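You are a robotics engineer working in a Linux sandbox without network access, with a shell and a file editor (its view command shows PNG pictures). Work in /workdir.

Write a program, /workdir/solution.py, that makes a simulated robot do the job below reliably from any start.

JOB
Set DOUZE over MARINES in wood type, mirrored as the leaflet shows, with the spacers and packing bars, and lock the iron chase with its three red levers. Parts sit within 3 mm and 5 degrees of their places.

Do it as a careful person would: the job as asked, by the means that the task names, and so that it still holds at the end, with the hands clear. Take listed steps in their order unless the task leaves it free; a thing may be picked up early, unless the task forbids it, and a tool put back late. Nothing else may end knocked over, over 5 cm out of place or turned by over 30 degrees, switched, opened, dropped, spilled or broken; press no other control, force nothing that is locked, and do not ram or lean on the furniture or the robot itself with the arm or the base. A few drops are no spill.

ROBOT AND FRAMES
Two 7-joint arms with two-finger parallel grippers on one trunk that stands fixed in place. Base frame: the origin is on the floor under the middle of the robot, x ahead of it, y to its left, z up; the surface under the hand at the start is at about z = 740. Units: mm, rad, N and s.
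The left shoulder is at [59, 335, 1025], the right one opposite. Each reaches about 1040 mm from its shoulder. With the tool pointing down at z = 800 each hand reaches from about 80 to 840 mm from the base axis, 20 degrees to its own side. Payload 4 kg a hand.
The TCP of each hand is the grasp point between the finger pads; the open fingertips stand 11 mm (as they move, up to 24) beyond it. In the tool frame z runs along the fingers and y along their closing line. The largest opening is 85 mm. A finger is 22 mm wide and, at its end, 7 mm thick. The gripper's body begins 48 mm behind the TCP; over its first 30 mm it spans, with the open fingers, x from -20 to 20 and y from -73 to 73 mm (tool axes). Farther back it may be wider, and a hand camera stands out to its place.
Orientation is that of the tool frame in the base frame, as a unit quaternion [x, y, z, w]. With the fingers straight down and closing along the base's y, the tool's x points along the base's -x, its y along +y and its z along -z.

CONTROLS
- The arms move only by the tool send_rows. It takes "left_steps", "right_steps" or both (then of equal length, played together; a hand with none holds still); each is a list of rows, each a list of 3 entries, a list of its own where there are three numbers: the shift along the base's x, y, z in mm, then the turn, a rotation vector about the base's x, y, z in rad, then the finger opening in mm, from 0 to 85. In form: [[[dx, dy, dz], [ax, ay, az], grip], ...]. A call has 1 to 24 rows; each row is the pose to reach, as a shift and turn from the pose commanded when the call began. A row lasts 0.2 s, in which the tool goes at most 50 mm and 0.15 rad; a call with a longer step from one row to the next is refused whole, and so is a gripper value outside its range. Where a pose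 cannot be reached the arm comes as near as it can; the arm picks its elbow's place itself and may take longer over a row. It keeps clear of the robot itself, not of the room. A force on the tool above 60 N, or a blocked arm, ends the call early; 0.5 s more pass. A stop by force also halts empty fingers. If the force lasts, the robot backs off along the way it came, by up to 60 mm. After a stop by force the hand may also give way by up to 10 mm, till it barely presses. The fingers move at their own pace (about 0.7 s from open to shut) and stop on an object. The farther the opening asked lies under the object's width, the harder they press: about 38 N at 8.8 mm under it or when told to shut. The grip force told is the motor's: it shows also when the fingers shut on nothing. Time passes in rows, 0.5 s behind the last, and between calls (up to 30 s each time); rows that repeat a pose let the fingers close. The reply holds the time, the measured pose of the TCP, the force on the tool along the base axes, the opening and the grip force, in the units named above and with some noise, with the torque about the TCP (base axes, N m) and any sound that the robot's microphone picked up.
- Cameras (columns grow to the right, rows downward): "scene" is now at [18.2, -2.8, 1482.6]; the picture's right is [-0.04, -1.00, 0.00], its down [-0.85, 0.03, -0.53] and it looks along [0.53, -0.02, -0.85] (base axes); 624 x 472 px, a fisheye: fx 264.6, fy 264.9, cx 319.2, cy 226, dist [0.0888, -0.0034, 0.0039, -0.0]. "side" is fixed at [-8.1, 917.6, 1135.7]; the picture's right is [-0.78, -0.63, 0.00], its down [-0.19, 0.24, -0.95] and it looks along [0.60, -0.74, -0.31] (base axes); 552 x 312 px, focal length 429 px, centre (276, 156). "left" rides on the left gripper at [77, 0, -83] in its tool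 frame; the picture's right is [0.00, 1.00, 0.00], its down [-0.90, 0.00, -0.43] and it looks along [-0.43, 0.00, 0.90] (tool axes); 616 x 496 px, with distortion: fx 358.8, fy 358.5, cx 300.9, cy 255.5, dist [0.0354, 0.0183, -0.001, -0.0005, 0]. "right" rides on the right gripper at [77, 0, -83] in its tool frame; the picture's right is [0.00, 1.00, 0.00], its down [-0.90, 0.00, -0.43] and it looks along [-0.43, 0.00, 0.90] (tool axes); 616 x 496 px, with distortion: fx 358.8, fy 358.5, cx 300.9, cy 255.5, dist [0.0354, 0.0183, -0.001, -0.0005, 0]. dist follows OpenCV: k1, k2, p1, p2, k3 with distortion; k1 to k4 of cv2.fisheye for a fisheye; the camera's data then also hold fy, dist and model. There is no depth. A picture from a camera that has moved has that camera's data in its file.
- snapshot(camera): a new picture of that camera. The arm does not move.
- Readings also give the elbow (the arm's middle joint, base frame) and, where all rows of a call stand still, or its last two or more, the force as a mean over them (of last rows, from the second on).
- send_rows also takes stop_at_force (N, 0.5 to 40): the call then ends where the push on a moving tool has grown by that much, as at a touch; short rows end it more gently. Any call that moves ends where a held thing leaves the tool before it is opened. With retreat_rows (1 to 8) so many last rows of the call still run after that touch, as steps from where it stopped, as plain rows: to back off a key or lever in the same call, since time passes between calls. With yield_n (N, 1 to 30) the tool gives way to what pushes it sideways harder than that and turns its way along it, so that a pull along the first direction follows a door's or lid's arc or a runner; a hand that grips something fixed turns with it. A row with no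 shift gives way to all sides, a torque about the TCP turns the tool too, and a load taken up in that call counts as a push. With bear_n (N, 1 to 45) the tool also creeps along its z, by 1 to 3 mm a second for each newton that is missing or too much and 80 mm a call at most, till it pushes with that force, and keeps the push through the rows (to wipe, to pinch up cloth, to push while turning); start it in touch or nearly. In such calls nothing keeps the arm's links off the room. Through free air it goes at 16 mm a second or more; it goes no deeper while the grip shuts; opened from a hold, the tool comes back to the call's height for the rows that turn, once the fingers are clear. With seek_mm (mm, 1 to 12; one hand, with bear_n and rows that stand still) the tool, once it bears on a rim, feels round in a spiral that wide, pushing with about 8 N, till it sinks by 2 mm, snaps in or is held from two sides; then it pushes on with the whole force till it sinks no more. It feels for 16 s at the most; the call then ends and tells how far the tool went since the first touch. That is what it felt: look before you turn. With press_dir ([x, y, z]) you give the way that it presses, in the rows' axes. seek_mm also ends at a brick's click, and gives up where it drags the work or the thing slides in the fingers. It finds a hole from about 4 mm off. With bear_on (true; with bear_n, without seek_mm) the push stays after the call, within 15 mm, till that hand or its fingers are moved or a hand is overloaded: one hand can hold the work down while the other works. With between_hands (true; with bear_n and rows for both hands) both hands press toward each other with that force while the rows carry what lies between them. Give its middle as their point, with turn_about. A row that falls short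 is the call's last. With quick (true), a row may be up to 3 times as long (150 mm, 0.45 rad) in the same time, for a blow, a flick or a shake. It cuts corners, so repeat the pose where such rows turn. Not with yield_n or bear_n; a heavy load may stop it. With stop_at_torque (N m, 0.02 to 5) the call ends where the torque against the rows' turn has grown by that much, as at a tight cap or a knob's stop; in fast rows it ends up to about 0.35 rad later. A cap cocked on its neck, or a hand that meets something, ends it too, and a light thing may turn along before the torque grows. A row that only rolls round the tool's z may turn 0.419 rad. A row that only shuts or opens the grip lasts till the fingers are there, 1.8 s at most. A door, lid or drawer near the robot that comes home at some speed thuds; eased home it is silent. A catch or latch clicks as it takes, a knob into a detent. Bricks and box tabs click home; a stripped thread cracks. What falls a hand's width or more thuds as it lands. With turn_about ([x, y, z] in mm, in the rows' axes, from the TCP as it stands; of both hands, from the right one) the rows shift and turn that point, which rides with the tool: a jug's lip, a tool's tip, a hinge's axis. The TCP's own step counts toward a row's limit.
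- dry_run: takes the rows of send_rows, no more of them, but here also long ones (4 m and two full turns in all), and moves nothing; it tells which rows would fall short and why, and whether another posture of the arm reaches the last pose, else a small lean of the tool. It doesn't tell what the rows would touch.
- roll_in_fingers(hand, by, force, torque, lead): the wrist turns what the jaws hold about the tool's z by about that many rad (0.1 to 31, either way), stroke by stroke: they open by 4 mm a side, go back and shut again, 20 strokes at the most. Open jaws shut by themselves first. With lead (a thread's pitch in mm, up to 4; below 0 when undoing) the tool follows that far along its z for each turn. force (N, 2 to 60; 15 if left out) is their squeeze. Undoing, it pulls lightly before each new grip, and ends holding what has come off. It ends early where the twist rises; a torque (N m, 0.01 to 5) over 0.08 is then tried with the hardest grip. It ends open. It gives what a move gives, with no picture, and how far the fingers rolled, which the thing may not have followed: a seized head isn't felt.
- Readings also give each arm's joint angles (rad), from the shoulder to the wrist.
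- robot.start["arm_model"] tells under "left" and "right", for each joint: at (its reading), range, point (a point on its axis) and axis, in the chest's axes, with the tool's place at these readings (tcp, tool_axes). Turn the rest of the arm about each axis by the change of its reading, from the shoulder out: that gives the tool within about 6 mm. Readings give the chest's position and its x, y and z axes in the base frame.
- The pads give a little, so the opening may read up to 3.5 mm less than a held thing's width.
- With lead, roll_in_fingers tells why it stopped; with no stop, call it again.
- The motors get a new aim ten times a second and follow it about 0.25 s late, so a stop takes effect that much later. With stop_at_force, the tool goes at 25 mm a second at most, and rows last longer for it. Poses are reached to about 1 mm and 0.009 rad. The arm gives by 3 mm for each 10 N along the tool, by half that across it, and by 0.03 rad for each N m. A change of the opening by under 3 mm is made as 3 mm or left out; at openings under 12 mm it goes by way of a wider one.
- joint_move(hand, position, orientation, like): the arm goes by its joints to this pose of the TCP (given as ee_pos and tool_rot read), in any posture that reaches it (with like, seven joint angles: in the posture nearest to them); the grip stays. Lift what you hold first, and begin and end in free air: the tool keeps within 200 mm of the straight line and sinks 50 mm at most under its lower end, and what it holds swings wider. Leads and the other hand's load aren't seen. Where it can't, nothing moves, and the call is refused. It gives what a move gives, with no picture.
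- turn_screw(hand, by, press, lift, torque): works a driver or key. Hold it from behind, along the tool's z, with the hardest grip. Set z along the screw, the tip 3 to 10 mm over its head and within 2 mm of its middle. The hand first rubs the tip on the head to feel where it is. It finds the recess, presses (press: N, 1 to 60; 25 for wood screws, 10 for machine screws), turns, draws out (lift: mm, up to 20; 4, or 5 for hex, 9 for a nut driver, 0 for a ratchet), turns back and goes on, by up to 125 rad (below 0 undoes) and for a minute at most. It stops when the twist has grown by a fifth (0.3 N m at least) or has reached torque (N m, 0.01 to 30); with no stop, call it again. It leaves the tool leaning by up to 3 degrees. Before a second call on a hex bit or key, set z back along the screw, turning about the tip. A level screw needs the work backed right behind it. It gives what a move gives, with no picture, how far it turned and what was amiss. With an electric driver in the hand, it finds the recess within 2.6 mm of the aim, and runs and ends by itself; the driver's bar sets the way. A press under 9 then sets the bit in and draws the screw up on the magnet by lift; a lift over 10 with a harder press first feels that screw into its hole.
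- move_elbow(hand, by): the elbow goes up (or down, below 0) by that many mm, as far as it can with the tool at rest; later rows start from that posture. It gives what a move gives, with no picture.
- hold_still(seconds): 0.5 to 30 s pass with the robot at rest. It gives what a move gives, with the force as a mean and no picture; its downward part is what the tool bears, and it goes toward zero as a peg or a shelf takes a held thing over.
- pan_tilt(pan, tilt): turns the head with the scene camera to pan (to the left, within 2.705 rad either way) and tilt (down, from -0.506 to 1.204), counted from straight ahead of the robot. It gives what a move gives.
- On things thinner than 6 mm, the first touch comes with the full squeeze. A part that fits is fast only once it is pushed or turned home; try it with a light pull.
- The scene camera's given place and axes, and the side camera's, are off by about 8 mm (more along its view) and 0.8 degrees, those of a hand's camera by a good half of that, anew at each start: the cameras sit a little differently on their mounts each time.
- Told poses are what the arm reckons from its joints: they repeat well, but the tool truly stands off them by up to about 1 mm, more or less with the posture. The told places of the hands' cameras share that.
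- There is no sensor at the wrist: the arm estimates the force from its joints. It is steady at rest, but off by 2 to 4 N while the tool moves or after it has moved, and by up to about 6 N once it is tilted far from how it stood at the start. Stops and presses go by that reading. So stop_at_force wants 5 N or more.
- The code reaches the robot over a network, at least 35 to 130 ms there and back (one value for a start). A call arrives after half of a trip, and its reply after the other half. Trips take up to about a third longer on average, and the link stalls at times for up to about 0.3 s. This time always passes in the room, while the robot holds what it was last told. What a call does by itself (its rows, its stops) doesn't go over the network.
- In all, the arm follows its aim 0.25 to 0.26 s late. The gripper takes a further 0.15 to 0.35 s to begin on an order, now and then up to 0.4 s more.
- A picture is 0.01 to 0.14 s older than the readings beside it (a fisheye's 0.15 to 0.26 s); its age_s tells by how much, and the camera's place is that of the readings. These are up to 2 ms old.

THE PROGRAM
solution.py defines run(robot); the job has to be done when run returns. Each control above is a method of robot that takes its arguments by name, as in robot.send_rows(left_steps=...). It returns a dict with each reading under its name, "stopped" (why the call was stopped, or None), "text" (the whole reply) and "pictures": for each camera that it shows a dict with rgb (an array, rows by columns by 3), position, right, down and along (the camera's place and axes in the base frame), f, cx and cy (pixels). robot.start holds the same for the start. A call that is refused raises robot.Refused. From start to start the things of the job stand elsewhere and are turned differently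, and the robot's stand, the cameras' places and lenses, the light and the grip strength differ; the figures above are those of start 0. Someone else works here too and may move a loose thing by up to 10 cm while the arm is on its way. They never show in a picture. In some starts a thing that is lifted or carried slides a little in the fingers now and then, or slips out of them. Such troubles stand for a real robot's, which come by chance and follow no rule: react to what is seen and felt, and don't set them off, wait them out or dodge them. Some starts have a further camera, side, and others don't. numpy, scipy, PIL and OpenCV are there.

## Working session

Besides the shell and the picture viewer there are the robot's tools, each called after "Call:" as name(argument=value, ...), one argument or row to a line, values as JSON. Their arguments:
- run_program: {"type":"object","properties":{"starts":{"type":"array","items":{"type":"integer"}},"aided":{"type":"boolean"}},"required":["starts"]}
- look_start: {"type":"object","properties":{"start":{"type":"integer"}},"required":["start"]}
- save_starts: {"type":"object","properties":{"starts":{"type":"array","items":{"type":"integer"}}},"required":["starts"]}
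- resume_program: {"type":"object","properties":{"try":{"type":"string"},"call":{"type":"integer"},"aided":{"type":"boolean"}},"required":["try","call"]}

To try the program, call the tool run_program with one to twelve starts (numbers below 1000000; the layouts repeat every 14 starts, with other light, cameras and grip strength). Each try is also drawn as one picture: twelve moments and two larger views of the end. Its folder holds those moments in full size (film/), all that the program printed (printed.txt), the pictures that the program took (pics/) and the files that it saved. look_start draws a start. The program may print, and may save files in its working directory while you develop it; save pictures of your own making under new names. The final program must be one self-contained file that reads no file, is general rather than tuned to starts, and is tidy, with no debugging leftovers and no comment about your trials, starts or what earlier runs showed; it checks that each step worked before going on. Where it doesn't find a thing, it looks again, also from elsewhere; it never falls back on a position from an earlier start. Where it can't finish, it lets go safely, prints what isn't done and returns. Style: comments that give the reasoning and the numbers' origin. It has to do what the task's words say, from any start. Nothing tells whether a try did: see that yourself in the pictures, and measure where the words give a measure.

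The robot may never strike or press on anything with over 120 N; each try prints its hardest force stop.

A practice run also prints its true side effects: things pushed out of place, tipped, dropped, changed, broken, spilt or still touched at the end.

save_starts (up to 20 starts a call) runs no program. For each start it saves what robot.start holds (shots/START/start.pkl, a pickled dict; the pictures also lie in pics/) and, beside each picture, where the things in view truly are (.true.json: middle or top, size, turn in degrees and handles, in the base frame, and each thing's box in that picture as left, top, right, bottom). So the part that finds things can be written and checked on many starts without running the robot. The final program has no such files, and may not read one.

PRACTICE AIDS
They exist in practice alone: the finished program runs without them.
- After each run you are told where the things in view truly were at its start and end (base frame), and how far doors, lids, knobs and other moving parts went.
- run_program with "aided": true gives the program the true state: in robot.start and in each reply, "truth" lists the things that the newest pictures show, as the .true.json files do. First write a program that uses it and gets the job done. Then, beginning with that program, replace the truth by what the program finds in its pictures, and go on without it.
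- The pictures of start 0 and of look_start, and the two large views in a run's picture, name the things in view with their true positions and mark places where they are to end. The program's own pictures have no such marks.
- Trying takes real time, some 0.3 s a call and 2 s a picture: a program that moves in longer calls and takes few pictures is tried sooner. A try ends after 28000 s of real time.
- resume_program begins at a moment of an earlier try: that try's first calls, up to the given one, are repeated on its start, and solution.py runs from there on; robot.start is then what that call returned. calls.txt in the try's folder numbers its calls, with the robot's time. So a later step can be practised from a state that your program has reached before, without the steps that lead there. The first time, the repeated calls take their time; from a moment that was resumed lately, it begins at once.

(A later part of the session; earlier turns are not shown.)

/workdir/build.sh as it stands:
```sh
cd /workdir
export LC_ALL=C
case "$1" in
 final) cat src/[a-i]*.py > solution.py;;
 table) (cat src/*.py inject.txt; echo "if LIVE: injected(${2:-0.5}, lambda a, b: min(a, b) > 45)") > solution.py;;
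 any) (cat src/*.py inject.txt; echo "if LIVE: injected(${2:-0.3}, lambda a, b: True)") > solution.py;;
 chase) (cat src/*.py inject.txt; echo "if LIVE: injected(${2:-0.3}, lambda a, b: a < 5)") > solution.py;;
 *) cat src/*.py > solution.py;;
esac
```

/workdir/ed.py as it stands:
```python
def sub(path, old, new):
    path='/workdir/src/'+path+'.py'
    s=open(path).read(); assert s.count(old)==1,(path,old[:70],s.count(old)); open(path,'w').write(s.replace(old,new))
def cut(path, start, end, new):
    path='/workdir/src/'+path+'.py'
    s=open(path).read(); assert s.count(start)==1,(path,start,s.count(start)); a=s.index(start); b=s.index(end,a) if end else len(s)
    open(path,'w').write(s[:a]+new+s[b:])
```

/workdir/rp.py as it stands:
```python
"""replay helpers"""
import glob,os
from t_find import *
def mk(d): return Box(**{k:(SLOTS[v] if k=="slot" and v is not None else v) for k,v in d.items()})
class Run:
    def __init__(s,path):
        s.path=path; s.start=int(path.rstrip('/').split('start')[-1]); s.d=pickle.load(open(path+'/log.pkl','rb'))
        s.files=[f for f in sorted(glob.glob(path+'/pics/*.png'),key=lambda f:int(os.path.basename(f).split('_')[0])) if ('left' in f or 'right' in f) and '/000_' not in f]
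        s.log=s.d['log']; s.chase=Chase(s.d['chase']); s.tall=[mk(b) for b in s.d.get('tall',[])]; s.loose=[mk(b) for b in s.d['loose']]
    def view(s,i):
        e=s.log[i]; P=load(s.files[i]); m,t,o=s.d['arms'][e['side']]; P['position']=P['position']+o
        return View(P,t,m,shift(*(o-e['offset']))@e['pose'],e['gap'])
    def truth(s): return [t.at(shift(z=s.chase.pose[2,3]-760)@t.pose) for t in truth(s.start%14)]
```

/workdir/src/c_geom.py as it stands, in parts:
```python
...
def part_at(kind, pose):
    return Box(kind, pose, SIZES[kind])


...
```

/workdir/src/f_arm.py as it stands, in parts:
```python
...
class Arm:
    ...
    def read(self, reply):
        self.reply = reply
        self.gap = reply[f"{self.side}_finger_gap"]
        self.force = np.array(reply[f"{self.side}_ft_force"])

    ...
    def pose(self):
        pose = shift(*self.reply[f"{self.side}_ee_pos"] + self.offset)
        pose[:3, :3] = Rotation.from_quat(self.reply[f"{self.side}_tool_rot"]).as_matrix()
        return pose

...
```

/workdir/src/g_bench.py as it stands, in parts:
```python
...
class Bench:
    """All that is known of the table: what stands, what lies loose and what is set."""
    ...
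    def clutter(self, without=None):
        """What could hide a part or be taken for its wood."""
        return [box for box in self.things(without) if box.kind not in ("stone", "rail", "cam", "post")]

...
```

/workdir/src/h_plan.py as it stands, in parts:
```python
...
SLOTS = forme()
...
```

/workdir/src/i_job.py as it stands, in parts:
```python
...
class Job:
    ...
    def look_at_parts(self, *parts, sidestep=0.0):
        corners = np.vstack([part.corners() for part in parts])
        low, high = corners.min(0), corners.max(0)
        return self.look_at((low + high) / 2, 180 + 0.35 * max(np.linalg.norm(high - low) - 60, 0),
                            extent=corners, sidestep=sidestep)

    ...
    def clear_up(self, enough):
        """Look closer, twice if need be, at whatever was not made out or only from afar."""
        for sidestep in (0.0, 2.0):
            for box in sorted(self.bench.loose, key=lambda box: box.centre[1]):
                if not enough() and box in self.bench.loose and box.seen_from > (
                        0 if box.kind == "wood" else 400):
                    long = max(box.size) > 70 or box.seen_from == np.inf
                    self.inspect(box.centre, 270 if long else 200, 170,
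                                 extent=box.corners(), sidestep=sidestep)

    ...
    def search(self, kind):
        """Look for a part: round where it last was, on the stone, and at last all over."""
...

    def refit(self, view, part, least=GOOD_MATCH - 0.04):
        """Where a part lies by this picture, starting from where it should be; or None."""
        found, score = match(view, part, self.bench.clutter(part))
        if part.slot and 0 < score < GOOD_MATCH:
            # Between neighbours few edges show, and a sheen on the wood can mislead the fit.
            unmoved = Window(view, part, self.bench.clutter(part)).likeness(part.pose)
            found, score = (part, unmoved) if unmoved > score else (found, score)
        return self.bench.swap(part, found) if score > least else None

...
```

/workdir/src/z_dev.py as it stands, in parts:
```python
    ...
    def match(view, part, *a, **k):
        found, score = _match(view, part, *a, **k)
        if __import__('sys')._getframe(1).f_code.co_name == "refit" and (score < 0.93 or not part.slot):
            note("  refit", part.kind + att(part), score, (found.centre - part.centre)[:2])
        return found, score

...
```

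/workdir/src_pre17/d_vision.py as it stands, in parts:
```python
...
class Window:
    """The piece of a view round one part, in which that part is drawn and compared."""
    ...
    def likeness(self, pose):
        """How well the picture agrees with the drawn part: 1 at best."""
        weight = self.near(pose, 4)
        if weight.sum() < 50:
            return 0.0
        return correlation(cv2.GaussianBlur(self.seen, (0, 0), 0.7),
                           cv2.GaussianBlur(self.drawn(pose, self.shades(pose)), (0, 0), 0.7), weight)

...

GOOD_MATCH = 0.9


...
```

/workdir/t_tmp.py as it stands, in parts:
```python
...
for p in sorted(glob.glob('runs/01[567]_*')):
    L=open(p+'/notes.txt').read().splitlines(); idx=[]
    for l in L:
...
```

```bash
cd /workdir; export OMP_NUM_THREADS=1; cat > t_unm.py <<'E'
from rp import *
import re,collections
res=collections.defaultdict(list)
for p in sorted(glob.glob('runs/01[4567]_*')):
    L=open(p+'/notes.txt').read().splitlines(); r=Run(p)
    for x in L:
        if x.startswith('  off') and x.count('|')>=7:
            i=int(re.search(r'#(\d+)',x)[1]); v=r.view(i); n=x.count('|')+1
            B=Bench(r.chase,r.tall,[replace(part_at(s.kind,s.pose(r.chase)),slot=s) for s in SLOTS[:n]])
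            for b in B.parts:
                if b.kind in ('spacer','strip'):
                    W=Window(v,b,B.clutter(b)); f,s=match(v,b,B.clutter(b))
                    res[SLOTS.index(b.slot)].append((round(W.likeness(b.pose),2),round(s,2),round(float(np.linalg.norm(f.centre-b.centre)),1),p[5:],i,n))
for k,v in res.items():
    print(k,len(v),sorted(v)[:8]); print('   moved',sorted([x for x in v if x[2]>2.2 and x[1]>x[0]-0.03],key=lambda x:-x[2])[:8])
E
python t_unm.py
```

```text
0 94 [(0.94, 0.94, 1.1, '016_start6', 65, 8), (0.94, 0.96, 0.8, '015_start8', 119, 16), (0.95, 0.95, 0.7, '016_start6', 110, 17), (0.95, 0.95, 0.9, '016_start6', 88, 15), (0.95, 0.96, 1.0, '017_start20', 134, 15), (0.96, 0.92, 0.9, '017_start22', 107, 12), (0.96, 0.92, 1.0, '017_start22', 119, 12), (0.96, 0.93, 0.8, '017_start22', 81, 9)]
   moved []
6 94 [(0.8, 0.74, 2.0, '016_start4', 99, 13), (0.81, 0.89, 2.7, '017_start20', 109, 12), (0.82, 0.81, 1.9, '016_start4', 112, 16), (0.83, 0.87, 2.8, '017_start20', 122, 13), (0.87, 0.83, 1.9, '016_start3', 115, 15), (0.87, 0.89, 1.8, '017_start21', 139, 16), (0.87, 0.9, 2.0, '017_start20', 155, 15), (0.88, 0.85, 2.3, '016_start6', 65, 8)]
   moved [(0.83, 0.87, 2.8, '017_start20', 122, 13), (0.96, 0.97, 2.7, '016_start3', 127, 17), (0.81, 0.89, 2.7, '017_start20', 109, 12)]
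7 94 [(0.68, 0.99, 3.1, '016_start4', 112, 16), (0.75, 0.99, 2.5, '017_start21', 139, 16), (0.76, 0.81, 3.3, '015_start8', 112, 15), (0.77, 0.99, 2.5, '017_start21', 132, 15), (0.77, 0.99, 2.5, '017_start21', 133, 15), (0.78, 0.99, 2.8, '016_start4', 107, 15), (0.78, 0.99, 2.8, '016_start4', 115, 16), (0.81, 0.96, 2.9, '017_start21', 142, 16)]
   moved [(0.76, 0.81, 3.3, '015_start8', 112, 15), (0.93, 0.96, 3.2, '016_start4', 89, 11), (0.9, 0.97, 3.1, '016_start4', 99, 13), (0.68, 0.99, 3.1, '016_start4', 112, 16), (0.96, 0.93, 3.1, '016_start6', 93, 15), (0.94, 0.98, 2.9, '016_start4', 83, 10), (0.81, 0.96, 2.9, '017_start21', 142, 16), (0.78, 0.99, 2.8, '016_start4', 107, 15)]
```

```bash
cd /workdir; export OMP_NUM_THREADS=1; python - <<'E'
from ed import *
sub('i_job','''            found, score = (part, unmoved) if unmoved > score else (found, score)''','''            if unmoved > score - 0.1:
                found, score = part, max(unmoved, score)''')
sub('i_job','''        for sidestep in (0.0, 2.0):
            view = self.look_at_parts(*unseen, sidestep=sidestep)
            unseen = [part for part in unseen if not self.refit(view, part, 0.86 if len(slots) == 1 else 0.75)]
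''','''        # Those that have been seen home before are given the benefit of some doubt.
        for sidestep, least in ((0.0, 0.75), (2.0, 0.6)):
            view = self.look_at_parts(*unseen, sidestep=sidestep)
            unseen = [part for part in unseen
                      if not self.refit(view, part, least if len(slots) > 1 else FAIR_MATCH)]
''')
sub('i_job','least=GOOD_MATCH - 0.04','least=FAIR_MATCH')
sub('d_vision','GOOD_MATCH = 0.9\n','GOOD_MATCH = 0.9        # to recognise a part\nFAIR_MATCH = 0.86       # to confirm one\n')
E
sh build.sh chase 0.5; python -c "import solution"
```

```text
(no output)
```

Call:
run_program(
  starts=[24,25,26,27,28,29,30,31,32,33],
)

```text
start 24: the program ran to its end; ended at 1991 s after 805 calls; force stops 0; side effects: none; picture: runs/018_start24/film.png
truly, at the start (base frame, mm): blank spacer middle [774.0, -44.0, 748.0], turned -67.0 degrees; letter d block middle [479.0, -97.0, 752.0], turned 3.0 degrees; letter o block middle [423.0, 201.0, 752.0], turned -43.0 degrees; letter u block middle [582.0, -225.0, 752.0], turned 30.0 degrees; letter z block middle [535.0, -346.0, 752.0], turned -125.0 degrees; letter e block middle [845.0, -351.0, 752.0], turned 104.0 degrees; blank spacer middle [452.0, -250.0, 748.0], turned 151.0 degrees; letter m block middle [756.0, 216.0, 752.0], turned -104.0 degrees; letter a block middle [453.0, 18.0, 752.0], turned 179.0 degrees; letter r block middle [818.0, 325.0, 752.0], turned 59.0 degrees; letter i block middle [879.0, 234.0, 752.0], turned 103.0 degrees; letter n block middle [782.0, -192.0, 752.0], turned 68.0 degrees; letter e block middle [690.0, -239.0, 752.0], turned 51.0 degrees; letter s block middle [577.0, 302.0, 752.0], turned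 -13.0 degrees; thin spacing strip middle [584.0, 448.0, 748.0], turned -83.0 degrees; short packing bar middle [577.0, 148.0, 748.0], turned 0.0 degrees
truly, at the end (base frame, mm): blank spacer middle [686.0, 22.0, 768.0], turned 90.0 degrees; letter d block middle [686.0, -105.0, 772.0], turned -90.0 degrees; letter o block middle [686.0, -77.0, 772.0], turned -90.0 degrees; letter u block middle [686.0, -49.0, 772.0], turned -90.0 degrees; letter z block middle [686.0, -24.0, 772.0], turned -90.0 degrees; letter e block middle [641.0, -1.0, 772.0], turned -90.0 degrees; blank spacer middle [686.0, -131.0, 768.0], turned -90.0 degrees; letter m block middle [642.0, -127.0, 772.0], turned -90.0 degrees; letter a block middle [642.0, -95.0, 772.0], turned -90.0 degrees; letter r block middle [642.0, -67.0, 772.0], turned -90.0 degrees; letter i block middle [641.0, -47.0, 772.0], turned 90.0 degrees; letter n block middle [641.0, -26.0, 772.0], turned 90.0 degrees; letter e block middle [686.0, -1.0, 772.0], turned -90.0 degrees; letter s block middle [642.0, 23.0, 772.0], turned -90.0 degrees; thin spacing strip middle [664.0, -55.0, 768.0], turned 90.0 degrees; short packing bar middle [664.0, 42.0, 768.0], turned -180.0 degrees
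DOUZE over MARINES is set and the chase is locked.

start 25: the program ran to its end; ended at 2427 s after 727 calls; force stops 0; side effects: none; picture: runs/018_start25/film.png
truly, at the start (base frame, mm): blank spacer middle [568.0, -287.0, 748.0], turned 9.0 degrees; letter d block middle [442.0, 18.0, 752.0], turned 122.0 degrees; letter o block middle [454.0, 383.0, 752.0], turned -169.0 degrees; letter u block middle [500.0, -402.0, 752.0], turned -5.0 degrees; letter z block middle [499.0, -212.0, 752.0], turned -119.0 degrees; letter e block middle [379.0, -18.0, 752.0], turned -153.0 degrees; blank spacer middle [590.0, -509.0, 748.0], turned 137.0 degrees; letter m block middle [396.0, 145.0, 752.0], turned 48.0 degrees; letter a block middle [668.0, 446.0, 752.0], turned -93.0 degrees; letter r block middle [622.0, 378.0, 752.0], turned 29.0 degrees; letter i block middle [459.0, 93.0, 752.0], turned 163.0 degrees; letter n block middle [711.0, -393.0, 752.0], turned -70.0 degrees; letter e block middle [346.0, -214.0, 752.0], turned -162.0 degrees; letter s block middle [482.0, 445.0, 752.0], turned 8.0 degrees; thin spacing strip middle [712.0, 318.0, 748.0], turned -61.0 degrees; short packing bar middle [793.0, 164.0, 748.0], turned -87.0 degrees
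truly, at the end (base frame, mm): blank spacer middle [686.0, -81.0, 768.0], turned -90.0 degrees; letter d block middle [442.0, 18.0, 752.0], turned 122.0 degrees; letter o block middle [454.0, 383.0, 752.0], turned -169.0 degrees; letter u block middle [500.0, -402.0, 752.0], turned -5.0 degrees; letter z block middle [499.0, -212.0, 752.0], turned -119.0 degrees; letter e block middle [379.0, -18.0, 752.0], turned -153.0 degrees; blank spacer middle [677.0, -194.0, 748.0], turned 108.0 degrees; letter m block middle [396.0, 145.0, 752.0], turned 48.0 degrees; letter a block middle [668.0, 446.0, 752.0], turned -93.0 degrees; letter r block middle [622.0, 378.0, 752.0], turned 29.0 degrees; letter i block middle [459.0, 93.0, 752.0], turned 163.0 degrees; letter n block middle [711.0, -393.0, 752.0], turned -70.0 degrees; letter e block middle [346.0, -214.0, 752.0], turned -162.0 degrees; letter s block middle [482.0, 445.0, 752.0], turned 8.0 degrees; thin spacing strip middle [712.0, 318.0, 748.0], turned -61.0 degrees; short packing bar middle [793.0, 164.0, 748.0], turned -87.0 degrees
Not finished: the D cannot be brought home (not set: D, O, U, Z, E, spacer, strip, M, A, R, I, N, E, S, long bar, short bar; levers open: 3).

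start 26: the program ran to its end; ended at 791 s after 317 calls; force stops 0; side effects: none; picture: runs/018_start26/film.png
truly, at the start (base frame, mm): blank spacer middle [755.0, -107.0, 748.0], turned -152.0 degrees; letter d block middle [699.0, -238.0, 752.0], turned 65.0 degrees; letter o block middle [418.0, 276.0, 752.0], turned 24.0 degrees; letter u block middle [615.0, -533.0, 752.0], turned 5.0 degrees; letter z block middle [482.0, -323.0, 752.0], turned 4.0 degrees; letter e block middle [441.0, -523.0, 752.0], turned -7.0 degrees; blank spacer middle [356.0, -196.0, 748.0], turned 34.0 degrees; letter m block middle [606.0, 188.0, 752.0], turned -109.0 degrees; letter a block middle [797.0, 205.0, 752.0], turned -66.0 degrees; letter r block middle [421.0, 145.0, 752.0], turned -143.0 degrees; letter i block middle [438.0, 35.0, 752.0], turned 138.0 degrees; letter n block middle [426.0, -133.0, 752.0], turned 25.0 degrees; letter e block middle [601.0, -220.0, 752.0], turned 128.0 degrees; letter s block middle [671.0, 435.0, 752.0], turned -159.0 degrees; thin spacing strip middle [479.0, 441.0, 748.0], turned -37.0 degrees; short packing bar middle [556.0, 323.0, 748.0], turned -31.0 degrees
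truly, at the end (base frame, mm): blank spacer middle [636.0, 22.0, 768.0], turned 90.0 degrees; letter d block middle [636.0, -105.0, 772.0], turned -90.0 degrees; letter o block middle [635.0, -77.0, 772.0], turned 90.0 degrees; letter u block middle [635.0, -49.0, 772.0], turned -90.0 degrees; letter z block middle [635.0, -24.0, 772.0], turned -90.0 degrees; letter e block middle [584.0, -46.0, 778.0], turned -4.0 degrees; blank spacer middle [636.0, -131.0, 768.0], turned -90.0 degrees; letter m block middle [606.0, 188.0, 752.0], turned -109.0 degrees; letter a block middle [797.0, 205.0, 752.0], turned -66.0 degrees; letter r block middle [421.0, 145.0, 752.0], turned -143.0 degrees; letter i block middle [438.0, 35.0, 752.0], turned 138.0 degrees; letter n block middle [426.0, -133.0, 752.0], turned 25.0 degrees; letter e block middle [636.0, -1.0, 772.0], turned -90.0 degrees; letter s block middle [671.0, 435.0, 752.0], turned -159.0 degrees; thin spacing strip middle [479.0, 441.0, 748.0], turned -37.0 degrees; short packing bar middle [556.0, 323.0, 748.0], turned -31.0 degrees
Not finished: the strip cannot be brought home (not set: strip, M, A, R, I, N, E, S, long bar, short bar; levers open: 3).

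start 27: the program ran to its end; ended at 2024 s after 754 calls; force stops 0; side effects: none; picture: runs/018_start27/film.png
truly, at the start (base frame, mm): blank spacer middle [684.0, -236.0, 748.0], turned -136.0 degrees; letter d block middle [444.0, -3.0, 752.0], turned -164.0 degrees; letter o block middle [583.0, 502.0, 752.0], turned -156.0 degrees; letter u block middle [594.0, -451.0, 752.0], turned 46.0 degrees; letter z block middle [572.0, -317.0, 752.0], turned -38.0 degrees; letter e block middle [789.0, 55.0, 752.0], turned -135.0 degrees; blank spacer middle [528.0, -224.0, 748.0], turned -69.0 degrees; letter m block middle [479.0, 56.0, 752.0], turned 28.0 degrees; letter a block middle [772.0, 205.0, 752.0], turned -7.0 degrees; letter r block middle [536.0, 386.0, 752.0], turned 134.0 degrees; letter i block middle [801.0, 301.0, 752.0], turned -165.0 degrees; letter n block middle [518.0, -141.0, 752.0], turned -149.0 degrees; letter e block middle [710.0, -362.0, 752.0], turned -107.0 degrees; letter s block middle [632.0, 404.0, 752.0], turned 120.0 degrees; thin spacing strip middle [771.0, 385.0, 748.0], turned -179.0 degrees; short packing bar middle [695.0, 254.0, 748.0], turned -129.0 degrees
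truly, at the end (base frame, mm): blank spacer middle [686.0, 72.0, 768.0], turned -90.0 degrees; letter d block middle [686.0, -55.0, 772.0], turned -90.0 degrees; letter o block middle [686.0, -27.0, 772.0], turned -90.0 degrees; letter u block middle [686.0, 1.0, 772.0], turned -90.0 degrees; letter z block middle [686.0, 26.0, 772.0], turned -90.0 degrees; letter e block middle [642.0, 49.0, 772.0], turned -90.0 degrees; blank spacer middle [686.0, -81.0, 768.0], turned 90.0 degrees; letter m block middle [642.0, -77.0, 772.0], turned -90.0 degrees; letter a block middle [642.0, -45.0, 772.0], turned -90.0 degrees; letter r block middle [642.0, -17.0, 772.0], turned -90.0 degrees; letter i block middle [641.0, 3.0, 772.0], turned -90.0 degrees; letter n block middle [641.0, 24.0, 772.0], turned -90.0 degrees; letter e block middle [686.0, 49.0, 772.0], turned -90.0 degrees; letter s block middle [642.0, 73.0, 772.0], turned -90.0 degrees; thin spacing strip middle [664.0, -5.0, 768.0], turned 90.0 degrees; short packing bar middle [664.0, 92.0, 768.0], turned -179.0 degrees
DOUZE over MARINES is set and the chase is locked.

start 28: the program ran to its end; ended at 1791 s after 544 calls; force stops 0; side effects: none; picture: runs/018_start28/film.png
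truly, at the start (base frame, mm): blank spacer middle [635.0, -232.0, 748.0], turned 48.0 degrees; letter d block middle [427.0, 6.0, 752.0], turned -108.0 degrees; letter o block middle [390.0, 107.0, 752.0], turned -163.0 degrees; letter u block middle [535.0, -295.0, 752.0], turned -9.0 degrees; letter z block middle [662.0, -148.0, 752.0], turned -51.0 degrees; letter e block middle [453.0, -211.0, 752.0], turned 17.0 degrees; blank spacer middle [692.0, -207.0, 748.0], turned -36.0 degrees; letter m block middle [861.0, 389.0, 752.0], turned -180.0 degrees; letter a block middle [457.0, 485.0, 752.0], turned 146.0 degrees; letter r block middle [557.0, 267.0, 752.0], turned 83.0 degrees; letter i block middle [405.0, 332.0, 752.0], turned -49.0 degrees; letter n block middle [603.0, -174.0, 752.0], turned 110.0 degrees; letter e block middle [394.0, -54.0, 752.0], turned -23.0 degrees; letter s block middle [373.0, 160.0, 752.0], turned -81.0 degrees; thin spacing strip middle [703.0, 497.0, 748.0], turned 94.0 degrees; short packing bar middle [629.0, 422.0, 748.0], turned 89.0 degrees
truly, at the end (base frame, mm): blank spacer middle [636.0, 122.0, 768.0], turned -90.0 degrees; letter d block middle [636.0, -5.0, 772.0], turned -90.0 degrees; letter o block middle [635.0, 23.0, 772.0], turned -90.0 degrees; letter u block middle [636.0, 50.0, 772.0], turned -90.0 degrees; letter z block middle [636.0, 75.0, 772.0], turned -90.0 degrees; letter e block middle [453.0, -211.0, 752.0], turned 17.0 degrees; blank spacer middle [635.0, -31.0, 768.0], turned 90.0 degrees; letter m block middle [861.0, 389.0, 752.0], turned -180.0 degrees; letter a block middle [457.0, 485.0, 752.0], turned 146.0 degrees; letter r block middle [557.0, 267.0, 752.0], turned 83.0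 degrees; letter i block middle [405.0, 332.0, 752.0], turned -49.0 degrees; letter n block middle [603.0, -174.0, 752.0], turned 110.0 degrees; letter e block middle [636.0, 98.0, 772.0], turned -90.0 degrees; letter s block middle [373.0, 160.0, 752.0], turned -81.0 degrees; thin spacing strip middle [714.0, 135.0, 744.0], turned 90.0 degrees; short packing bar middle [629.0, 422.0, 748.0], turned 89.0 degrees
Not finished: the strip cannot be brought home (not set: strip, M, A, R, I, N, E, S, long bar, short bar; levers open: 3).

start 29: the program ran to its end; ended at 1675 s after 523 calls; force stops 0; side effects: none; picture: runs/018_start29/film.png
truly, at the start (base frame, mm): blank spacer middle [532.0, -81.0, 748.0], turned -124.0 degrees; letter d block middle [699.0, -164.0, 752.0], turned 81.0 degrees; letter o block middle [594.0, 455.0, 752.0], turned -9.0 degrees; letter u block middle [668.0, -291.0, 752.0], turned -78.0 degrees; letter z block middle [633.0, -217.0, 752.0], turned -124.0 degrees; letter e block middle [698.0, -416.0, 752.0], turned 105.0 degrees; blank spacer middle [564.0, -364.0, 748.0], turned -130.0 degrees; letter m block middle [823.0, 136.0, 752.0], turned -134.0 degrees; letter a block middle [550.0, 346.0, 752.0], turned -135.0 degrees; letter r block middle [638.0, 579.0, 752.0], turned -121.0 degrees; letter i block middle [725.0, 495.0, 752.0], turned -16.0 degrees; letter n block middle [557.0, -182.0, 752.0], turned 57.0 degrees; letter e block middle [434.0, -278.0, 752.0], turned -98.0 degrees; letter s block middle [422.0, 362.0, 752.0], turned 48.0 degrees; thin spacing strip middle [931.0, 324.0, 748.0], turned 162.0 degrees; short packing bar middle [745.0, 287.0, 748.0], turned 86.0 degrees
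truly, at the end (base frame, mm): 
Not finished: the M was not found (not set: M, A, R, I, N, E, S, long bar, short bar; levers open: 3).

start 30: the program ran to its end; ended at 1319 s after 531 calls; force stops 0; side effects: none; picture: runs/018_start30/film.png
truly, at the start (base frame, mm): blank spacer middle [348.0, -206.0, 748.0], turned -101.0 degrees; letter d block middle [489.0, -200.0, 752.0], turned -43.0 degrees; letter o block middle [749.0, 313.0, 752.0], turned -96.0 degrees; letter u block middle [750.0, -245.0, 752.0], turned -109.0 degrees; letter z block middle [647.0, -391.0, 752.0], turned -143.0 degrees; letter e block middle [632.0, -297.0, 752.0], turned 31.0 degrees; blank spacer middle [576.0, -438.0, 748.0], turned 42.0 degrees; letter m block middle [648.0, 330.0, 752.0], turned -53.0 degrees; letter a block middle [410.0, 105.0, 752.0], turned -104.0 degrees; letter r block middle [474.0, 191.0, 752.0], turned -89.0 degrees; letter i block middle [495.0, -59.0, 752.0], turned 28.0 degrees; letter n block middle [483.0, -401.0, 752.0], turned -32.0 degrees; letter e block middle [913.0, -270.0, 752.0], turned -77.0 degrees; letter s block middle [574.0, 398.0, 752.0], turned 119.0 degrees; thin spacing strip middle [774.0, 390.0, 748.0], turned 177.0 degrees; short packing bar middle [422.0, 19.0, 748.0], turned -9.0 degrees
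truly, at the end (base frame, mm): blank spacer middle [686.0, -129.0, 768.0], turned -90.0 degrees; letter d block middle [489.0, -200.0, 752.0], turned -43.0 degrees; letter o block middle [749.0, 313.0, 752.0], turned -96.0 degrees; letter u block middle [750.0, -245.0, 752.0], turned -109.0 degrees; letter z block middle [647.0, -391.0, 752.0], turned -143.0 degrees; letter e block middle [632.0, -297.0, 752.0], turned 31.0 degrees; blank spacer middle [675.0, -35.0, 768.0], turned 87.0 degrees; letter m block middle [648.0, 330.0, 752.0], turned -53.0 degrees; letter a block middle [410.0, 105.0, 752.0], turned -104.0 degrees; letter r block middle [474.0, 191.0, 752.0], turned -89.0 degrees; letter i block middle [495.0, -59.0, 752.0], turned 28.0 degrees; letter n block middle [483.0, -401.0, 752.0], turned -32.0 degrees; letter e block middle [913.0, -270.0, 752.0], turned -77.0 degrees; letter s block middle [574.0, 398.0, 752.0], turned 119.0 degrees; thin spacing strip middle [774.0, 390.0, 748.0], turned 177.0 degrees; short packing bar middle [422.0, 19.0, 748.0], turned -9.0 degrees
Not finished: the spacer cannot be brought home (not set: spacer, D, O, U, Z, E, spacer, strip, M, A, R, I, N, E, S, long bar, short bar; levers open: 3).

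start 31: the program ran to its end; ended at 594 s after 239 calls; force stops 0; side effects: none; picture: runs/018_start31/film.png
truly, at the start (base frame, mm): blank spacer middle [386.0, -337.0, 748.0], turned 153.0 degrees; letter d block middle [407.0, -59.0, 752.0], turned 62.0 degrees; letter o block middle [326.0, 250.0, 752.0], turned -149.0 degrees; letter u block middle [591.0, -377.0, 752.0], turned 62.0 degrees; letter z block middle [456.0, -390.0, 752.0], turned 136.0 degrees; letter e block middle [563.0, -306.0, 752.0], turned -128.0 degrees; blank spacer middle [317.0, -432.0, 748.0], turned -121.0 degrees; letter m block middle [671.0, 197.0, 752.0], turned 97.0 degrees; letter a block middle [755.0, -13.0, 752.0], turned 174.0 degrees; letter r block middle [675.0, 285.0, 752.0], turned 61.0 degrees; letter i block middle [418.0, 18.0, 752.0], turned -61.0 degrees; letter n block middle [366.0, -198.0, 752.0], turned -144.0 degrees; letter e block middle [632.0, -438.0, 752.0], turned 48.0 degrees; letter s block middle [408.0, 455.0, 752.0], turned -148.0 degrees; thin spacing strip middle [554.0, 376.0, 748.0], turned 23.0 degrees; short packing bar middle [753.0, 235.0, 748.0], turned 59.0 degrees
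truly, at the end (base frame, mm): blank spacer middle [636.0, -130.0, 768.0], turned -90.0 degrees; letter d block middle [407.0, -59.0, 752.0], turned 62.0 degrees; letter o block middle [326.0, 250.0, 752.0], turned -149.0 degrees; letter u block middle [591.0, -377.0, 752.0], turned 62.0 degrees; letter z block middle [456.0, -390.0, 752.0], turned 136.0 degrees; letter e block middle [563.0, -306.0, 752.0], turned -128.0 degrees; blank spacer middle [317.0, -432.0, 748.0], turned -121.0 degrees; letter m block middle [671.0, 197.0, 752.0], turned 97.0 degrees; letter a block middle [755.0, -13.0, 752.0], turned 174.0 degrees; letter r block middle [675.0, 285.0, 752.0], turned 61.0 degrees; letter i block middle [418.0, 18.0, 752.0], turned -61.0 degrees; letter n block middle [366.0, -198.0, 752.0], turned -144.0 degrees; letter e block middle [632.0, -438.0, 752.0], turned 48.0 degrees; letter s block middle [408.0, 455.0, 752.0], turned -148.0 degrees; thin spacing strip middle [554.0, 376.0, 748.0], turned 23.0 degrees; short packing bar middle [753.0, 235.0, 748.0], turned 59.0 degrees
Not finished: the D was not found (not set: D, O, U, Z, E, spacer, strip, M, A, R, I, N, E, S, long bar, short bar; levers open: 3).

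start 32: the program ran to its end; ended at 2146 s after 829 calls; force stops 0; side effects: none; picture: runs/018_start32/film.png
truly, at the start (base frame, mm): blank spacer middle [450.0, 3.0, 748.0], turned -17.0 degrees; letter d block middle [703.0, -246.0, 752.0], turned 162.0 degrees; letter o block middle [401.0, 65.0, 752.0], turned -70.0 degrees; letter u block middle [524.0, -470.0, 752.0], turned -114.0 degrees; letter z block middle [386.0, -84.0, 752.0], turned 111.0 degrees; letter e block middle [402.0, -11.0, 752.0], turned 13.0 degrees; blank spacer middle [587.0, -221.0, 748.0], turned 93.0 degrees; letter m block middle [454.0, 429.0, 752.0], turned 121.0 degrees; letter a block middle [559.0, 308.0, 752.0], turned -48.0 degrees; letter r block middle [624.0, 405.0, 752.0], turned 176.0 degrees; letter i block middle [413.0, 133.0, 752.0], turned -3.0 degrees; letter n block middle [808.0, -327.0, 752.0], turned 79.0 degrees; letter e block middle [590.0, -420.0, 752.0], turned -24.0 degrees; letter s block middle [423.0, 254.0, 752.0], turned -152.0 degrees; thin spacing strip middle [662.0, 458.0, 748.0], turned -5.0 degrees; short packing bar middle [734.0, 271.0, 748.0], turned -79.0 degrees
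truly, at the end (base frame, mm): blank spacer middle [636.0, 22.0, 768.0], turned 90.0 degrees; letter d block middle [636.0, -105.0, 772.0], turned -90.0 degrees; letter o block middle [636.0, -77.0, 772.0], turned 90.0 degrees; letter u block middle [636.0, -49.0, 772.0], turned -90.0 degrees; letter z block middle [636.0, -24.0, 772.0], turned -90.0 degrees; letter e block middle [592.0, -1.0, 772.0], turned -90.0 degrees; blank spacer middle [636.0, -131.0, 768.0], turned -90.0 degrees; letter m block middle [592.0, -127.0, 772.0], turned -90.0 degrees; letter a block middle [592.0, -95.0, 772.0], turned -90.0 degrees; letter r block middle [592.0, -67.0, 772.0], turned -90.0 degrees; letter i block middle [592.0, -47.0, 772.0], turned 90.0 degrees; letter n block middle [592.0, -26.0, 772.0], turned -90.0 degrees; letter e block middle [636.0, -1.0, 772.0], turned -90.0 degrees; letter s block middle [592.0, 22.0, 772.0], turned -90.0 degrees; thin spacing strip middle [614.0, -54.0, 768.0], turned -90.0 degrees; short packing bar middle [614.0, 42.0, 768.0], turned -180.0 degrees
DOUZE over MARINES is set and the chase is locked.

start 33: the program ran to its end; ended at 810 s after 315 calls; force stops 0; side effects: none; picture: runs/018_start33/film.png
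truly, at the start (base frame, mm): blank spacer middle [727.0, -328.0, 748.0], turned -25.0 degrees; letter d block middle [306.0, -190.0, 752.0], turned 101.0 degrees; letter o block middle [620.0, 164.0, 752.0], turned 91.0 degrees; letter u block middle [607.0, -463.0, 752.0], turned 0.0 degrees; letter z block middle [351.0, -246.0, 752.0], turned 90.0 degrees; letter e block middle [457.0, -13.0, 752.0], turned -157.0 degrees; blank spacer middle [668.0, -228.0, 748.0], turned 117.0 degrees; letter m block middle [702.0, 405.0, 752.0], turned 33.0 degrees; letter a block middle [382.0, 16.0, 752.0], turned -174.0 degrees; letter r block middle [802.0, 261.0, 752.0], turned 124.0 degrees; letter i block middle [526.0, 346.0, 752.0], turned -4.0 degrees; letter n block middle [791.0, -392.0, 752.0], turned 86.0 degrees; letter e block middle [428.0, -374.0, 752.0], turned -154.0 degrees; letter s block middle [478.0, 152.0, 752.0], turned -54.0 degrees; thin spacing strip middle [713.0, 275.0, 748.0], turned -76.0 degrees; short packing bar middle [482.0, 479.0, 748.0], turned 164.0 degrees
truly, at the end (base frame, mm): 
Not finished: the strip cannot be brought home (not set: strip, M, A, R, I, N, E, S, long bar, short bar; levers open: 3).
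```

```bash
cd /workdir; grep -c INJECTED runs/018_*/notes.txt | tr '\n' ' '; for s in 25 26 28 29 30 31 33; do echo "=== $s"; n=$(grep -n INJECTED runs/018_start$s/notes.txt | tail -1 | cut -d: -f1); tail -n +$n runs/018_start$s/notes.txt | grep -v "^  off\|^ #\|refit" | cut -c1-170 | awk '!seen[substr($0,1,28)]++' | head -24; done
```

```text
runs/018_start24/notes.txt:8 runs/018_start25/notes.txt:1 runs/018_start26/notes.txt:4 runs/018_start27/notes.txt:8 runs/018_start28/notes.txt:6 runs/018_start29/notes.txt:6 runs/018_start30/notes.txt:0 runs/018_start31/notes.txt:1 runs/018_start32/notes.txt:11 runs/018_start33/notes.txt:3 === 25
SETBACK INJECTED DROP at [ 675. -141.  826.] #25 c74
  inspect [ 675. -143.] True #26 c77
spacer 568.6 -287.3 -172 @269 | spacer 677.9 -194.2 108 @249 #26 c77
== 0 spacer 201.1 #26 c77
  carry spacer right to [665. -74. 768.]  0.15 50.0 [176.   0.   0.] [293.   0.   0.] #27 c79
  gripped right 36 36.0 [-0.08 -0.44 -0.13] [0.5 0.2 1.8] #27 c82
  landed False [ 0.52 -0.5   0.  ] [-1.7  0.7  2.9] 36.0 #27 c84
== 0 spacer 229.7 #27 c88
  push True spacer [1. 0.] 20.14 #28 c94
== 1 D 245.8 #29 c96
SETBACK the D is not where it was #30 c98
  inspect [442.  18.] True #31 c100
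spacer 677.9 -194.2 108 @249 #31 c100
  search D #31 c100
  inspect [442. -12.] True #33 c104
  inspect [442. 108.] True #34 c106
  HUNT D [442.  18. 754.] -> [529.  -80.2 772.6] [-0.4  -0.34  0.85] gain -85.32 3 #37 c113
  inspect [640.  20.] True #38 c115
  HUNT D [640. -50. 774.] -> [ 731.8 -153.2  757.1] [0.47 0.07 0.88] gain -121.33 3 #41 c122
  HUNT D [640.  90. 774.] -> [542.2  16.  775.6] [0.42 0.01 0.91] gain -99.64 3 #44 c129
  inspect [ 478. -520.] True #45 c133
  inspect [ 802. -520.] True #46 c135
  inspect [ 640. -580.] True #47 c137
  inspect [ 370. -405.] True #48 c139
=== 26
SETBACK INJECTED DROP at [626.  21. 830.] #59 c256
  inspect [626.  22.] True #60 c259
E 583.8 -45.5 176 ~[ 0. -1.  0.][-0.1 -1. ] @239 | spacer 743.5 22.0 100 @329 #60 c259
== 6 spacer 650.5 #61 c261
  carry spacer left to [615.  29. 768.]  1.45 50.0 [117.   0.  20.] [109.  -0.  20.] #62 c264
  gripped left 36 36.0 [-0.1   0.39  0.19] [2.  0.1 0.3] #62 c267
  landed False [1.14 0.11 0.2 ] [2.4 0.4 3.9] 36.0 #62 c269
== 6 spacer 677.6 #62 c273
  push True spacer [ 1. -0.] 21.17 #63 c279
== 7 strip 695.0 #64 c281
SETBACK no way to take the strip #64 c281
  inspect [615.  24.] True #65 c283
E 584.8 -45.8 -5 ~[0. 1. 0.][-0.1 -1. ] @268 #65 c283
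== 7 strip 709.2 #66 c286
E 584.5 -46.0 -5 ~[0. 1. 0.][-0.1 -1. ] @259 #67 c288
== 7 strip 717.8 #68 c290
E 584.7 -46.0 -4 ~[0. 1. 0.][-0.1 -1. ] @261 #69 c292
== 7 strip 726.9 #70 c294
E 584.5 -46.2 -4 ~[0. 1. 0.][-0.1 -1. ] @260 #71 c296
== 7 strip 738.1 #72 c298
E 584.7 -46.3 -4 ~[0. 1. 0.][-0.1 -1. ] @259 #73 c300
== 7 strip 748.7 #74 c302
== 7 strip 758.4 #76 c306
E 584.8 -46.1 -4 ~[0. 1. 0.][-0.1 -1. ] @259 #77 c308
=== 28
SETBACK INJECTED DROP at [615.  86. 830.] #79 c379
  inspect [615.  85.] True #80 c382
E 452.7 -212.5 -163 @332 #80 c382
  search strip #80 c382
E 452.7 -212.5 -163 @332 #81 c384
  inspect [580. 338.] True #82 c386
E 452.7 -212.5 -163 @332 #82 c386
  inspect [615.  55.] True #83 c388
E 452.7 -212.5 -163 @332 #83 c388
  inspect [660. 130.] True #84 c390
E 452.7 -212.5 -163 @332 #84 c390
  inspect [615. 175.] True #85 c392
E 452.7 -212.5 -163 @332 #85 c392
  HUNT strip [615.  85. 775.] -> [713.  133.5 744. ] [-0.    1.   -0.06] gain 2104.54 3 #88 c398
SETBACK no way to take the strip #88 c398
SETBACK no hand can look at that spot #88 c398
  inspect [713. 133.] False #88 c398
E 452.7 -212.5 -163 @332 #88 c398
  search strip #88 c398
  inspect [713. 103.] False #88 c398
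  inspect [713.  43.] False #88 c398
  inspect [668. 178.] True #89 c400
E 452.7 -212.5 -163 @332 #89 c400
  inspect [758. 178.] False #89 c400
=== 29
SETBACK INJECTED DROP at [709.  10. 831.] #95 c431
  inspect [715.   9.] True #96 c434
E 697.6 -415.6 -75 @245 #96 c434
  search M #96 c434
E 697.6 -415.6 -75 @245 #97 c436
  inspect [715. -21.] True #98 c438
E 697.6 -415.6 -75 @245 #98 c438
  inspect [625.   9.] True #99 c440
E 697.6 -415.6 -75 @245 #99 c440
  inspect [805.   9.] True #100 c442
E 697.6 -415.6 -75 @245 #100 c442
  HUNT M [715.   9. 774.] -> [726.1  22.5 794.1] [-0.02 -0.01 -1.  ] gain 50.68 3 #103 c450
  inspect [689.  70.] True #104 c452
E 697.6 -415.6 -75 @245 #104 c452
  HUNT M [689.   0. 774.] -> [723.2  22.6 794.4] [ 0.15  0.01 -0.99] gain 39.22 3 #107 c461
  HUNT M [689. 140. 774.] -> [727.3  52.2 794.1] [ 0.02  0.01 -1.  ] gain 27.06 3 #110 c468
  inspect [ 527. -470.] True #111 c472
E 697.6 -415.6 -75 @245 #111 c472
  inspect [ 851. -470.] True #112 c474
E 697.6 -415.6 -75 @245 #112 c474
  inspect [ 719. -463.] True #113 c476
E 697.4 -415.5 -75 @283 #113 c476
  inspect [ 419. -355.] True #114 c478
E 697.4 -415.5 -75 @283 #114 c478
=== 30
=== 31
SETBACK INJECTED DROP at [ 614. -125.  830.] #35 c98
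  inspect [ 614. -124.] True #36 c101
spacer 316.1 -432.1 -122 @325 | wood 571.8 -149.1 102 @254 #36 c101
  search spacer #36 c101
  inspect [ 572. -148.] True #38 c105
  inspect [ 575. -147.] True #39 c107
  inspect [ 614. -154.] True #40 c109
  inspect [ 524. -124.] True #41 c111
  inspect [ 704. -124.] True #42 c113
  inspect [ 574. -154.] True #43 c115
  inspect [ 571. -153.] True #44 c117
  HUNT spacer [ 578. -152.  775.] -> [ 574.5 -151.3  780.1] [-0.  0.  1.] gain 674.46 3 #47 c124
  carry spacer right to [ 414. -280.  748.]  0.21 50.0 [278.   0.   0.] [222.   0.  -0.] #47 c124
  gripped right 36 36.4 [-0.04 -0.22  0.32] [0.3 0.4 1.4] #47 c128
  landed False [1.04 0.13 0.07] [ 1.2 -0.5  4.4] 36.4 #47 c130
== 0 spacer 294.9 #47 c132
  carry spacer right to [ 614. -124.  768.]  0.17 50.0 [41.  0.  0.] [291.   0.   0.] #48 c136
  gripped right 36 36.0 [ 0.5  -0.14  0.4 ] [ 0.2 -0.5  2. ] #48 c139
  landed False [-0.23  0.19  0.1 ] [-0.6 -1.   3. ] 36.0 #48 c142
== 0 spacer 332.0 #48 c146
  push True spacer [ 1. -0.] 21.02 #49 c152
== 1 D 347.9 #50 c154
SETBACK the D is not where it was #51 c156
  inspect [407. -59.] True #52 c158
=== 33
SETBACK INJECTED DROP at [611. -39. 827.] #51 c219
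  inspect [610. -41.] True #52 c222
E 455.8 -13.7 23 @267 | E 594.2 -65.3 96 ~[-1.  0.  0.][-0.1  1. ] @268 | spacer 665.5 -196.1 -97 ~[-1.  0.  0.][-0.1 -1. ] @245 #52 c222
== 5 E 508.6 #53 c224
  carry E right to [614.   5. 771.]  0.92 46.0 [15.  0.  0.] [301.   0.   0.] #54 c227
  gripped right 36 36.0 [-0.14 -0.07  0.45] [ 0.  -1.   1.4] #54 c230
  landed False [-0.17 -0.18 -0.  ] [-0.8 -0.9  4.7] 36.0 #54 c234
== 5 E 556.2 #54 c238
  push True E [ 1. -0.] 22.02 #55 c244
== 6 spacer 573.2 #56 c246
  carry spacer ~[-1.  0.  0.][-0.1 -1. ] right to [ 437. -255.  748.]  2.63 50.0 [87.  0. 45.] [252.  -0. -45.] #57 c248
  gripped right 36 36.0 [ 0.81 -0.06  0.54] [-1.6 -3.9  0.2] #57 c253
  landed False [ 0.46 -0.04  1.36] [-2.2 -3.2  6.9] 36.0 #57 c256
== 6 spacer 618.6 #57 c258
  carry spacer right to [614.  29. 768.]  0.26 50.0 [107.   0.   0.] [303.   0.   0.] #58 c262
  landed False [ 0.01 -0.36 -0.3 ] [-0.4 -1.9  4.5] 36.0 #58 c268
== 6 spacer 652.2 #58 c272
  push True spacer [ 1. -0.] 20.93 #59 c278
== 7 strip 669.3 #60 c280
SETBACK no way to take the strip #60 c280
  inspect [615.  23.] True #61 c282
E 593.9 -65.0 95 ~[-1.  0.  0.][-0.1  1. ] @293 #61 c282
== 7 strip 684.9 #62 c284
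E 594.3 -65.0 96 ~[-1.  0.  0.][-0.1  1. ] @293 #63 c286tail: invalid number of lines: ‘+’
```

```bash
cd /workdir; for s in 25 31; do echo "== $s"; head -3 runs/018_start$s/notes.txt | cut -c1-700; grep -A12 "== 1 D" runs/018_start$s/notes.txt | head -14| cut -c1-200; done; echo == 30;  head -50 runs/018_start30/notes.txt | cut -c1-420; tail -12 runs/018_start31/notes.txt | cut -c1-200
```

```text
== 25
left [-0.18  0.41  0.41] [-8.98 -3.15 -7.65] [704.5  -93.74 759.22] 90.07 #7 c24
right [-0.15 -0.59 -5.35] [-4.89 14.3  -0.05] [704.01 -94.06 759.4 ] 89.99 #15 c45
A 667.9 446.5 87 @349 | C 560.6 288.5 94 @260 | D 442.4 18.4 -58 @276 | E 346.3 -214.2 18 @282 | E 378.4 -18.0 27 @324 | I 459.4 94.2 163 @284 | M 396.2 146.9 -132 @350 | N 711.3 -394.4 -70 @340 | O 453.6 384.2 11 @346 | P 630.2 288.5 90 @261 | R 622.0 378.9 -150 @290 | S 481.9 446.2 -172 @383 | U 500.0 -402.3 175 @351 | Z 498.5 -210.9 61 @317 | long bar 754.3 -317.7 168 @291 | short bar 794.0 164.4 -177 @290 | spacer 590.2 -509.7 137 @270 | spacer 568.6 -287.3 -172 @269 | strip 712.7 318.4 119 @278 #24 c66
== 1 D 245.8 #29 c96
SETBACK the D is not where it was #30 c98
  inspect [442.  18.] True #31 c100
spacer 677.9 -194.2 108 @249 #31 c100
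  search D #31 c100
  inspect [442.  18.] True #32 c102
spacer 677.9 -194.2 108 @249 #32 c102
  inspect [442. -12.] True #33 c104
spacer 677.9 -194.2 108 @249 #33 c104
  inspect [442. 108.] True #34 c106
spacer 677.9 -194.2 108 @249 #34 c106
  HUNT D [442.  18. 754.] -> [529.  -80.2 772.6] [-0.4  -0.34  0.85] gain -85.32 3 #37 c113
  inspect [640.  20.] True #38 c115
--
== 31
left [-1.3  -3.53  0.21] [-5.03 -2.73  2.46] [ 653.11 -143.76  759.52] 89.95 #7 c24
right [-1.46  0.08  3.55] [-1.38  3.71 -0.81] [ 653.75 -143.08  759.38] 89.98 #15 c45
A 753.8 -13.2 -6 @265 | C 509.1 238.3 94 @262 | D 407.0 -58.9 -118 @300 | E 561.5 -305.3 52 @246 | E 631.5 -438.0 -132 @209 | I 417.7 18.0 119 @281 | M 669.6 197.6 -82 @262 | N 364.9 -197.9 36 @319 | O 325.5 250.7 -149 @280 | P 578.1 239.1 90 @331 | R 673.9 286.3 -119 @308 | S 408.0 455.2 32 @276 | U 590.3 -377.2 -118 @201 | Z 455.5 -389.8 -44 @261 | long bar 586.5 -229.8 8 @272 | short bar 752.4 235.7 149 @284 | spacer 385.3 -337.3 153 @204 | spacer 316.2 -433.0 -122 @298 | strip 553.3 376.6 23 @336 #29 c77
== 1 D 347.9 #50 c154
SETBACK the D is not where it was #51 c156
  inspect [407. -59.] True #52 c158
spacer 316.1 -432.1 -122 @325 #52 c158
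  search D #52 c158
  inspect [407. -59.] True #53 c160
spacer 316.1 -432.1 -122 @325 #53 c160
  inspect [407. -89.] True #54 c162
spacer 316.1 -432.1 -122 @325 #54 c162
  inspect [452. -14.] True #55 c164
spacer 316.1 -432.1 -122 @325 #55 c164
  HUNT D [407. -59. 755.] -> [ 482.9 -158.9  775. ] [-0.42 -0.36  0.84] gain -91.55 3 #58 c171
  inspect [589. -30.] True #59 c173
== 30
left [ 2.91 -5.72  3.72] [-0.3   1.58 -0.04] [ 703.72 -144.8   759.33] 89.99 #7 c24
right [2.82 4.34 2.46] [-4.71 -6.65  1.53] [ 715.69 -143.65  759.28] 90.03 #15 c45
A 409.3 103.3 76 @251 | C 560.1 237.7 94 @237 | D 474.8 -201.9 137 @299 | E 617.5 -297.4 -149 @248 | E 899.4 -270.8 104 @268 | I 482.4 -61.5 29 @357 | M 647.4 328.5 128 @260 | N 468.9 -401.1 149 @278 | O 749.3 311.4 -96 @281 | P 630.2 237.1 90 @271 | R 473.2 189.8 91 @197 | S 573.6 397.5 -60 @327 | U 736.1 -245.7 71 @280 | Z 633.0 -392.1 37 @278 | long bar 521.6 -558.1 15 @291 | short bar 408.8 17.2 -99 @278 | spacer
== 0 spacer 180.0 #29 c76
  refit spacer 0.99 [ 0.01 -0.  ] #30 c79
  carry spacer right to [ 665. -125.  768.]  0.09 50.0 [126.   0.   0.] [289.   0.   0.] #30 c79
  gripped right 36 36.1 [0.27 0.31 0.1 ] [ 0.6  1.7 -0.2] #30 c82
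  landed True [-0.44  0.68  3.2 ] [-1.5  2.1  0.6] 36.1 #30 c85
== 0 spacer 217.5 #30 c89
  off space 1.4 21.4 -0.6 #31 c91
  push True spacer [1. 0.] 21.38 #31 c95
  off space 0.6 14.1 0.2 #32 c97
  push True spacer [1. 0.] 14.07 #32 c101
  off space 0.5 13.9 0.3 #33 c103
  push True spacer [1. 0.] 13.88 #33 c107
  off space 0.8 14.3 -0.2 #34 c109
  push True spacer [1. 0.] 14.33 #34 c113
  off space 0.5 13.9 0.3 #35 c115
  push True spacer [1. 0.] 13.85 #35 c119
SETBACK the spacer does not go home #35 c119
== 0 spacer 272.0 #36 c122
  refit spacer 0.94 [-0.01  0.57] #37 c124
  carry spacer right to [ 510. -306.  748.]  1.62 43.0 [108.   0.   0.] [93.  0.  0.] #37 c124
  gripped right 36 36.1 [0.74 0.04 4.2 ] [-2.7 -0.4  5.1] #37 c129
  landed False [0.38 0.21 0.3 ] [-1.8  0.7  2.1] 36.1 #37 c131
== 0 spacer 327.7 #37 c133
  refit spacer 0.99 [-0.02  0.02] #38 c136
  carry spacer right to [ 665. -125.  768.]  0.13 50.0 [93.  0.  0.] [289.   0.   0.] #38 c136
  gripped right 36 36.1 [-0.26 -0.01  0.3 ] [-1.1  0.8  0.2] #38 c139
  landed False [0.36 0.27 3.2 ] [-2.7  0.2  5.9] 36.1 #38 c142
== 0 spacer 355.2 #38 c146
  off space 8.6 20.8 0.6 #39 c148
  push True spacer [1. 0.] 20.8 #39 c152
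  off space 8.7 14.2 0.3 #40 c154
  push True spacer [1. 0.] 14.2 #40 c158
  off space 8.8 14.4 -0.2 #41 c160
  push True spacer [1. 0.] 14.39 #41 c164
  off space 8.4 14.2 -0.3 #42 c166
  push True spacer [1. 0.] 14.18 #42 c170
  off space 8.7 14.4 -0.2 #43 c172
  push True spacer [1. 0.] 14.41 #43 c176
SETBACK the spacer does not go home #43 c176
== 0 spacer 409.4 #44 c179
  refit spacer 0.98 [-0.01  0.  ] #45 c181
  carry spacer right to [ 510. -306.  748.]  1.59 43.0 [109.   0.   0.] [93.  0.  0.] #45 c181
  gripped right 36 36.1 [0.37 0.54 4.1 ] [-0.8  0.8  4.2] #45 c186
  landed False [0.18 0.57 0.11] [-2.3  2.   2.5] 36.1 #45 c188
== 0 spacer 471.0 #45 c190
  refit spacer 0.99 [0.01 0.05] #46 c193
  carry spacer right to [ 665. -125.  768.]  0.12 50.0 [93.  0.  0.] [289.   0.   0.] #46 c193
  inspect [337. 410.] True #85 c230
spacer 316.2 -432.3 -122 @302 #85 c230
  inspect [469. 403.] True #86 c232
spacer 316.2 -432.3 -122 @302 #86 c232
  inspect [697. 530.] True #87 c234
spacer 316.2 -432.3 -122 @302 #87 c234
  inspect [814. 470.] True #88 c236
spacer 316.2 -432.3 -122 @302 #88 c236
  inspect [589. 570.] True #89 c238
spacer 316.2 -432.3 -122 @302 #89 c238
STUCK the D was not found #89 c238
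END real 1114.4 cpu 226.6 #89 c239
```

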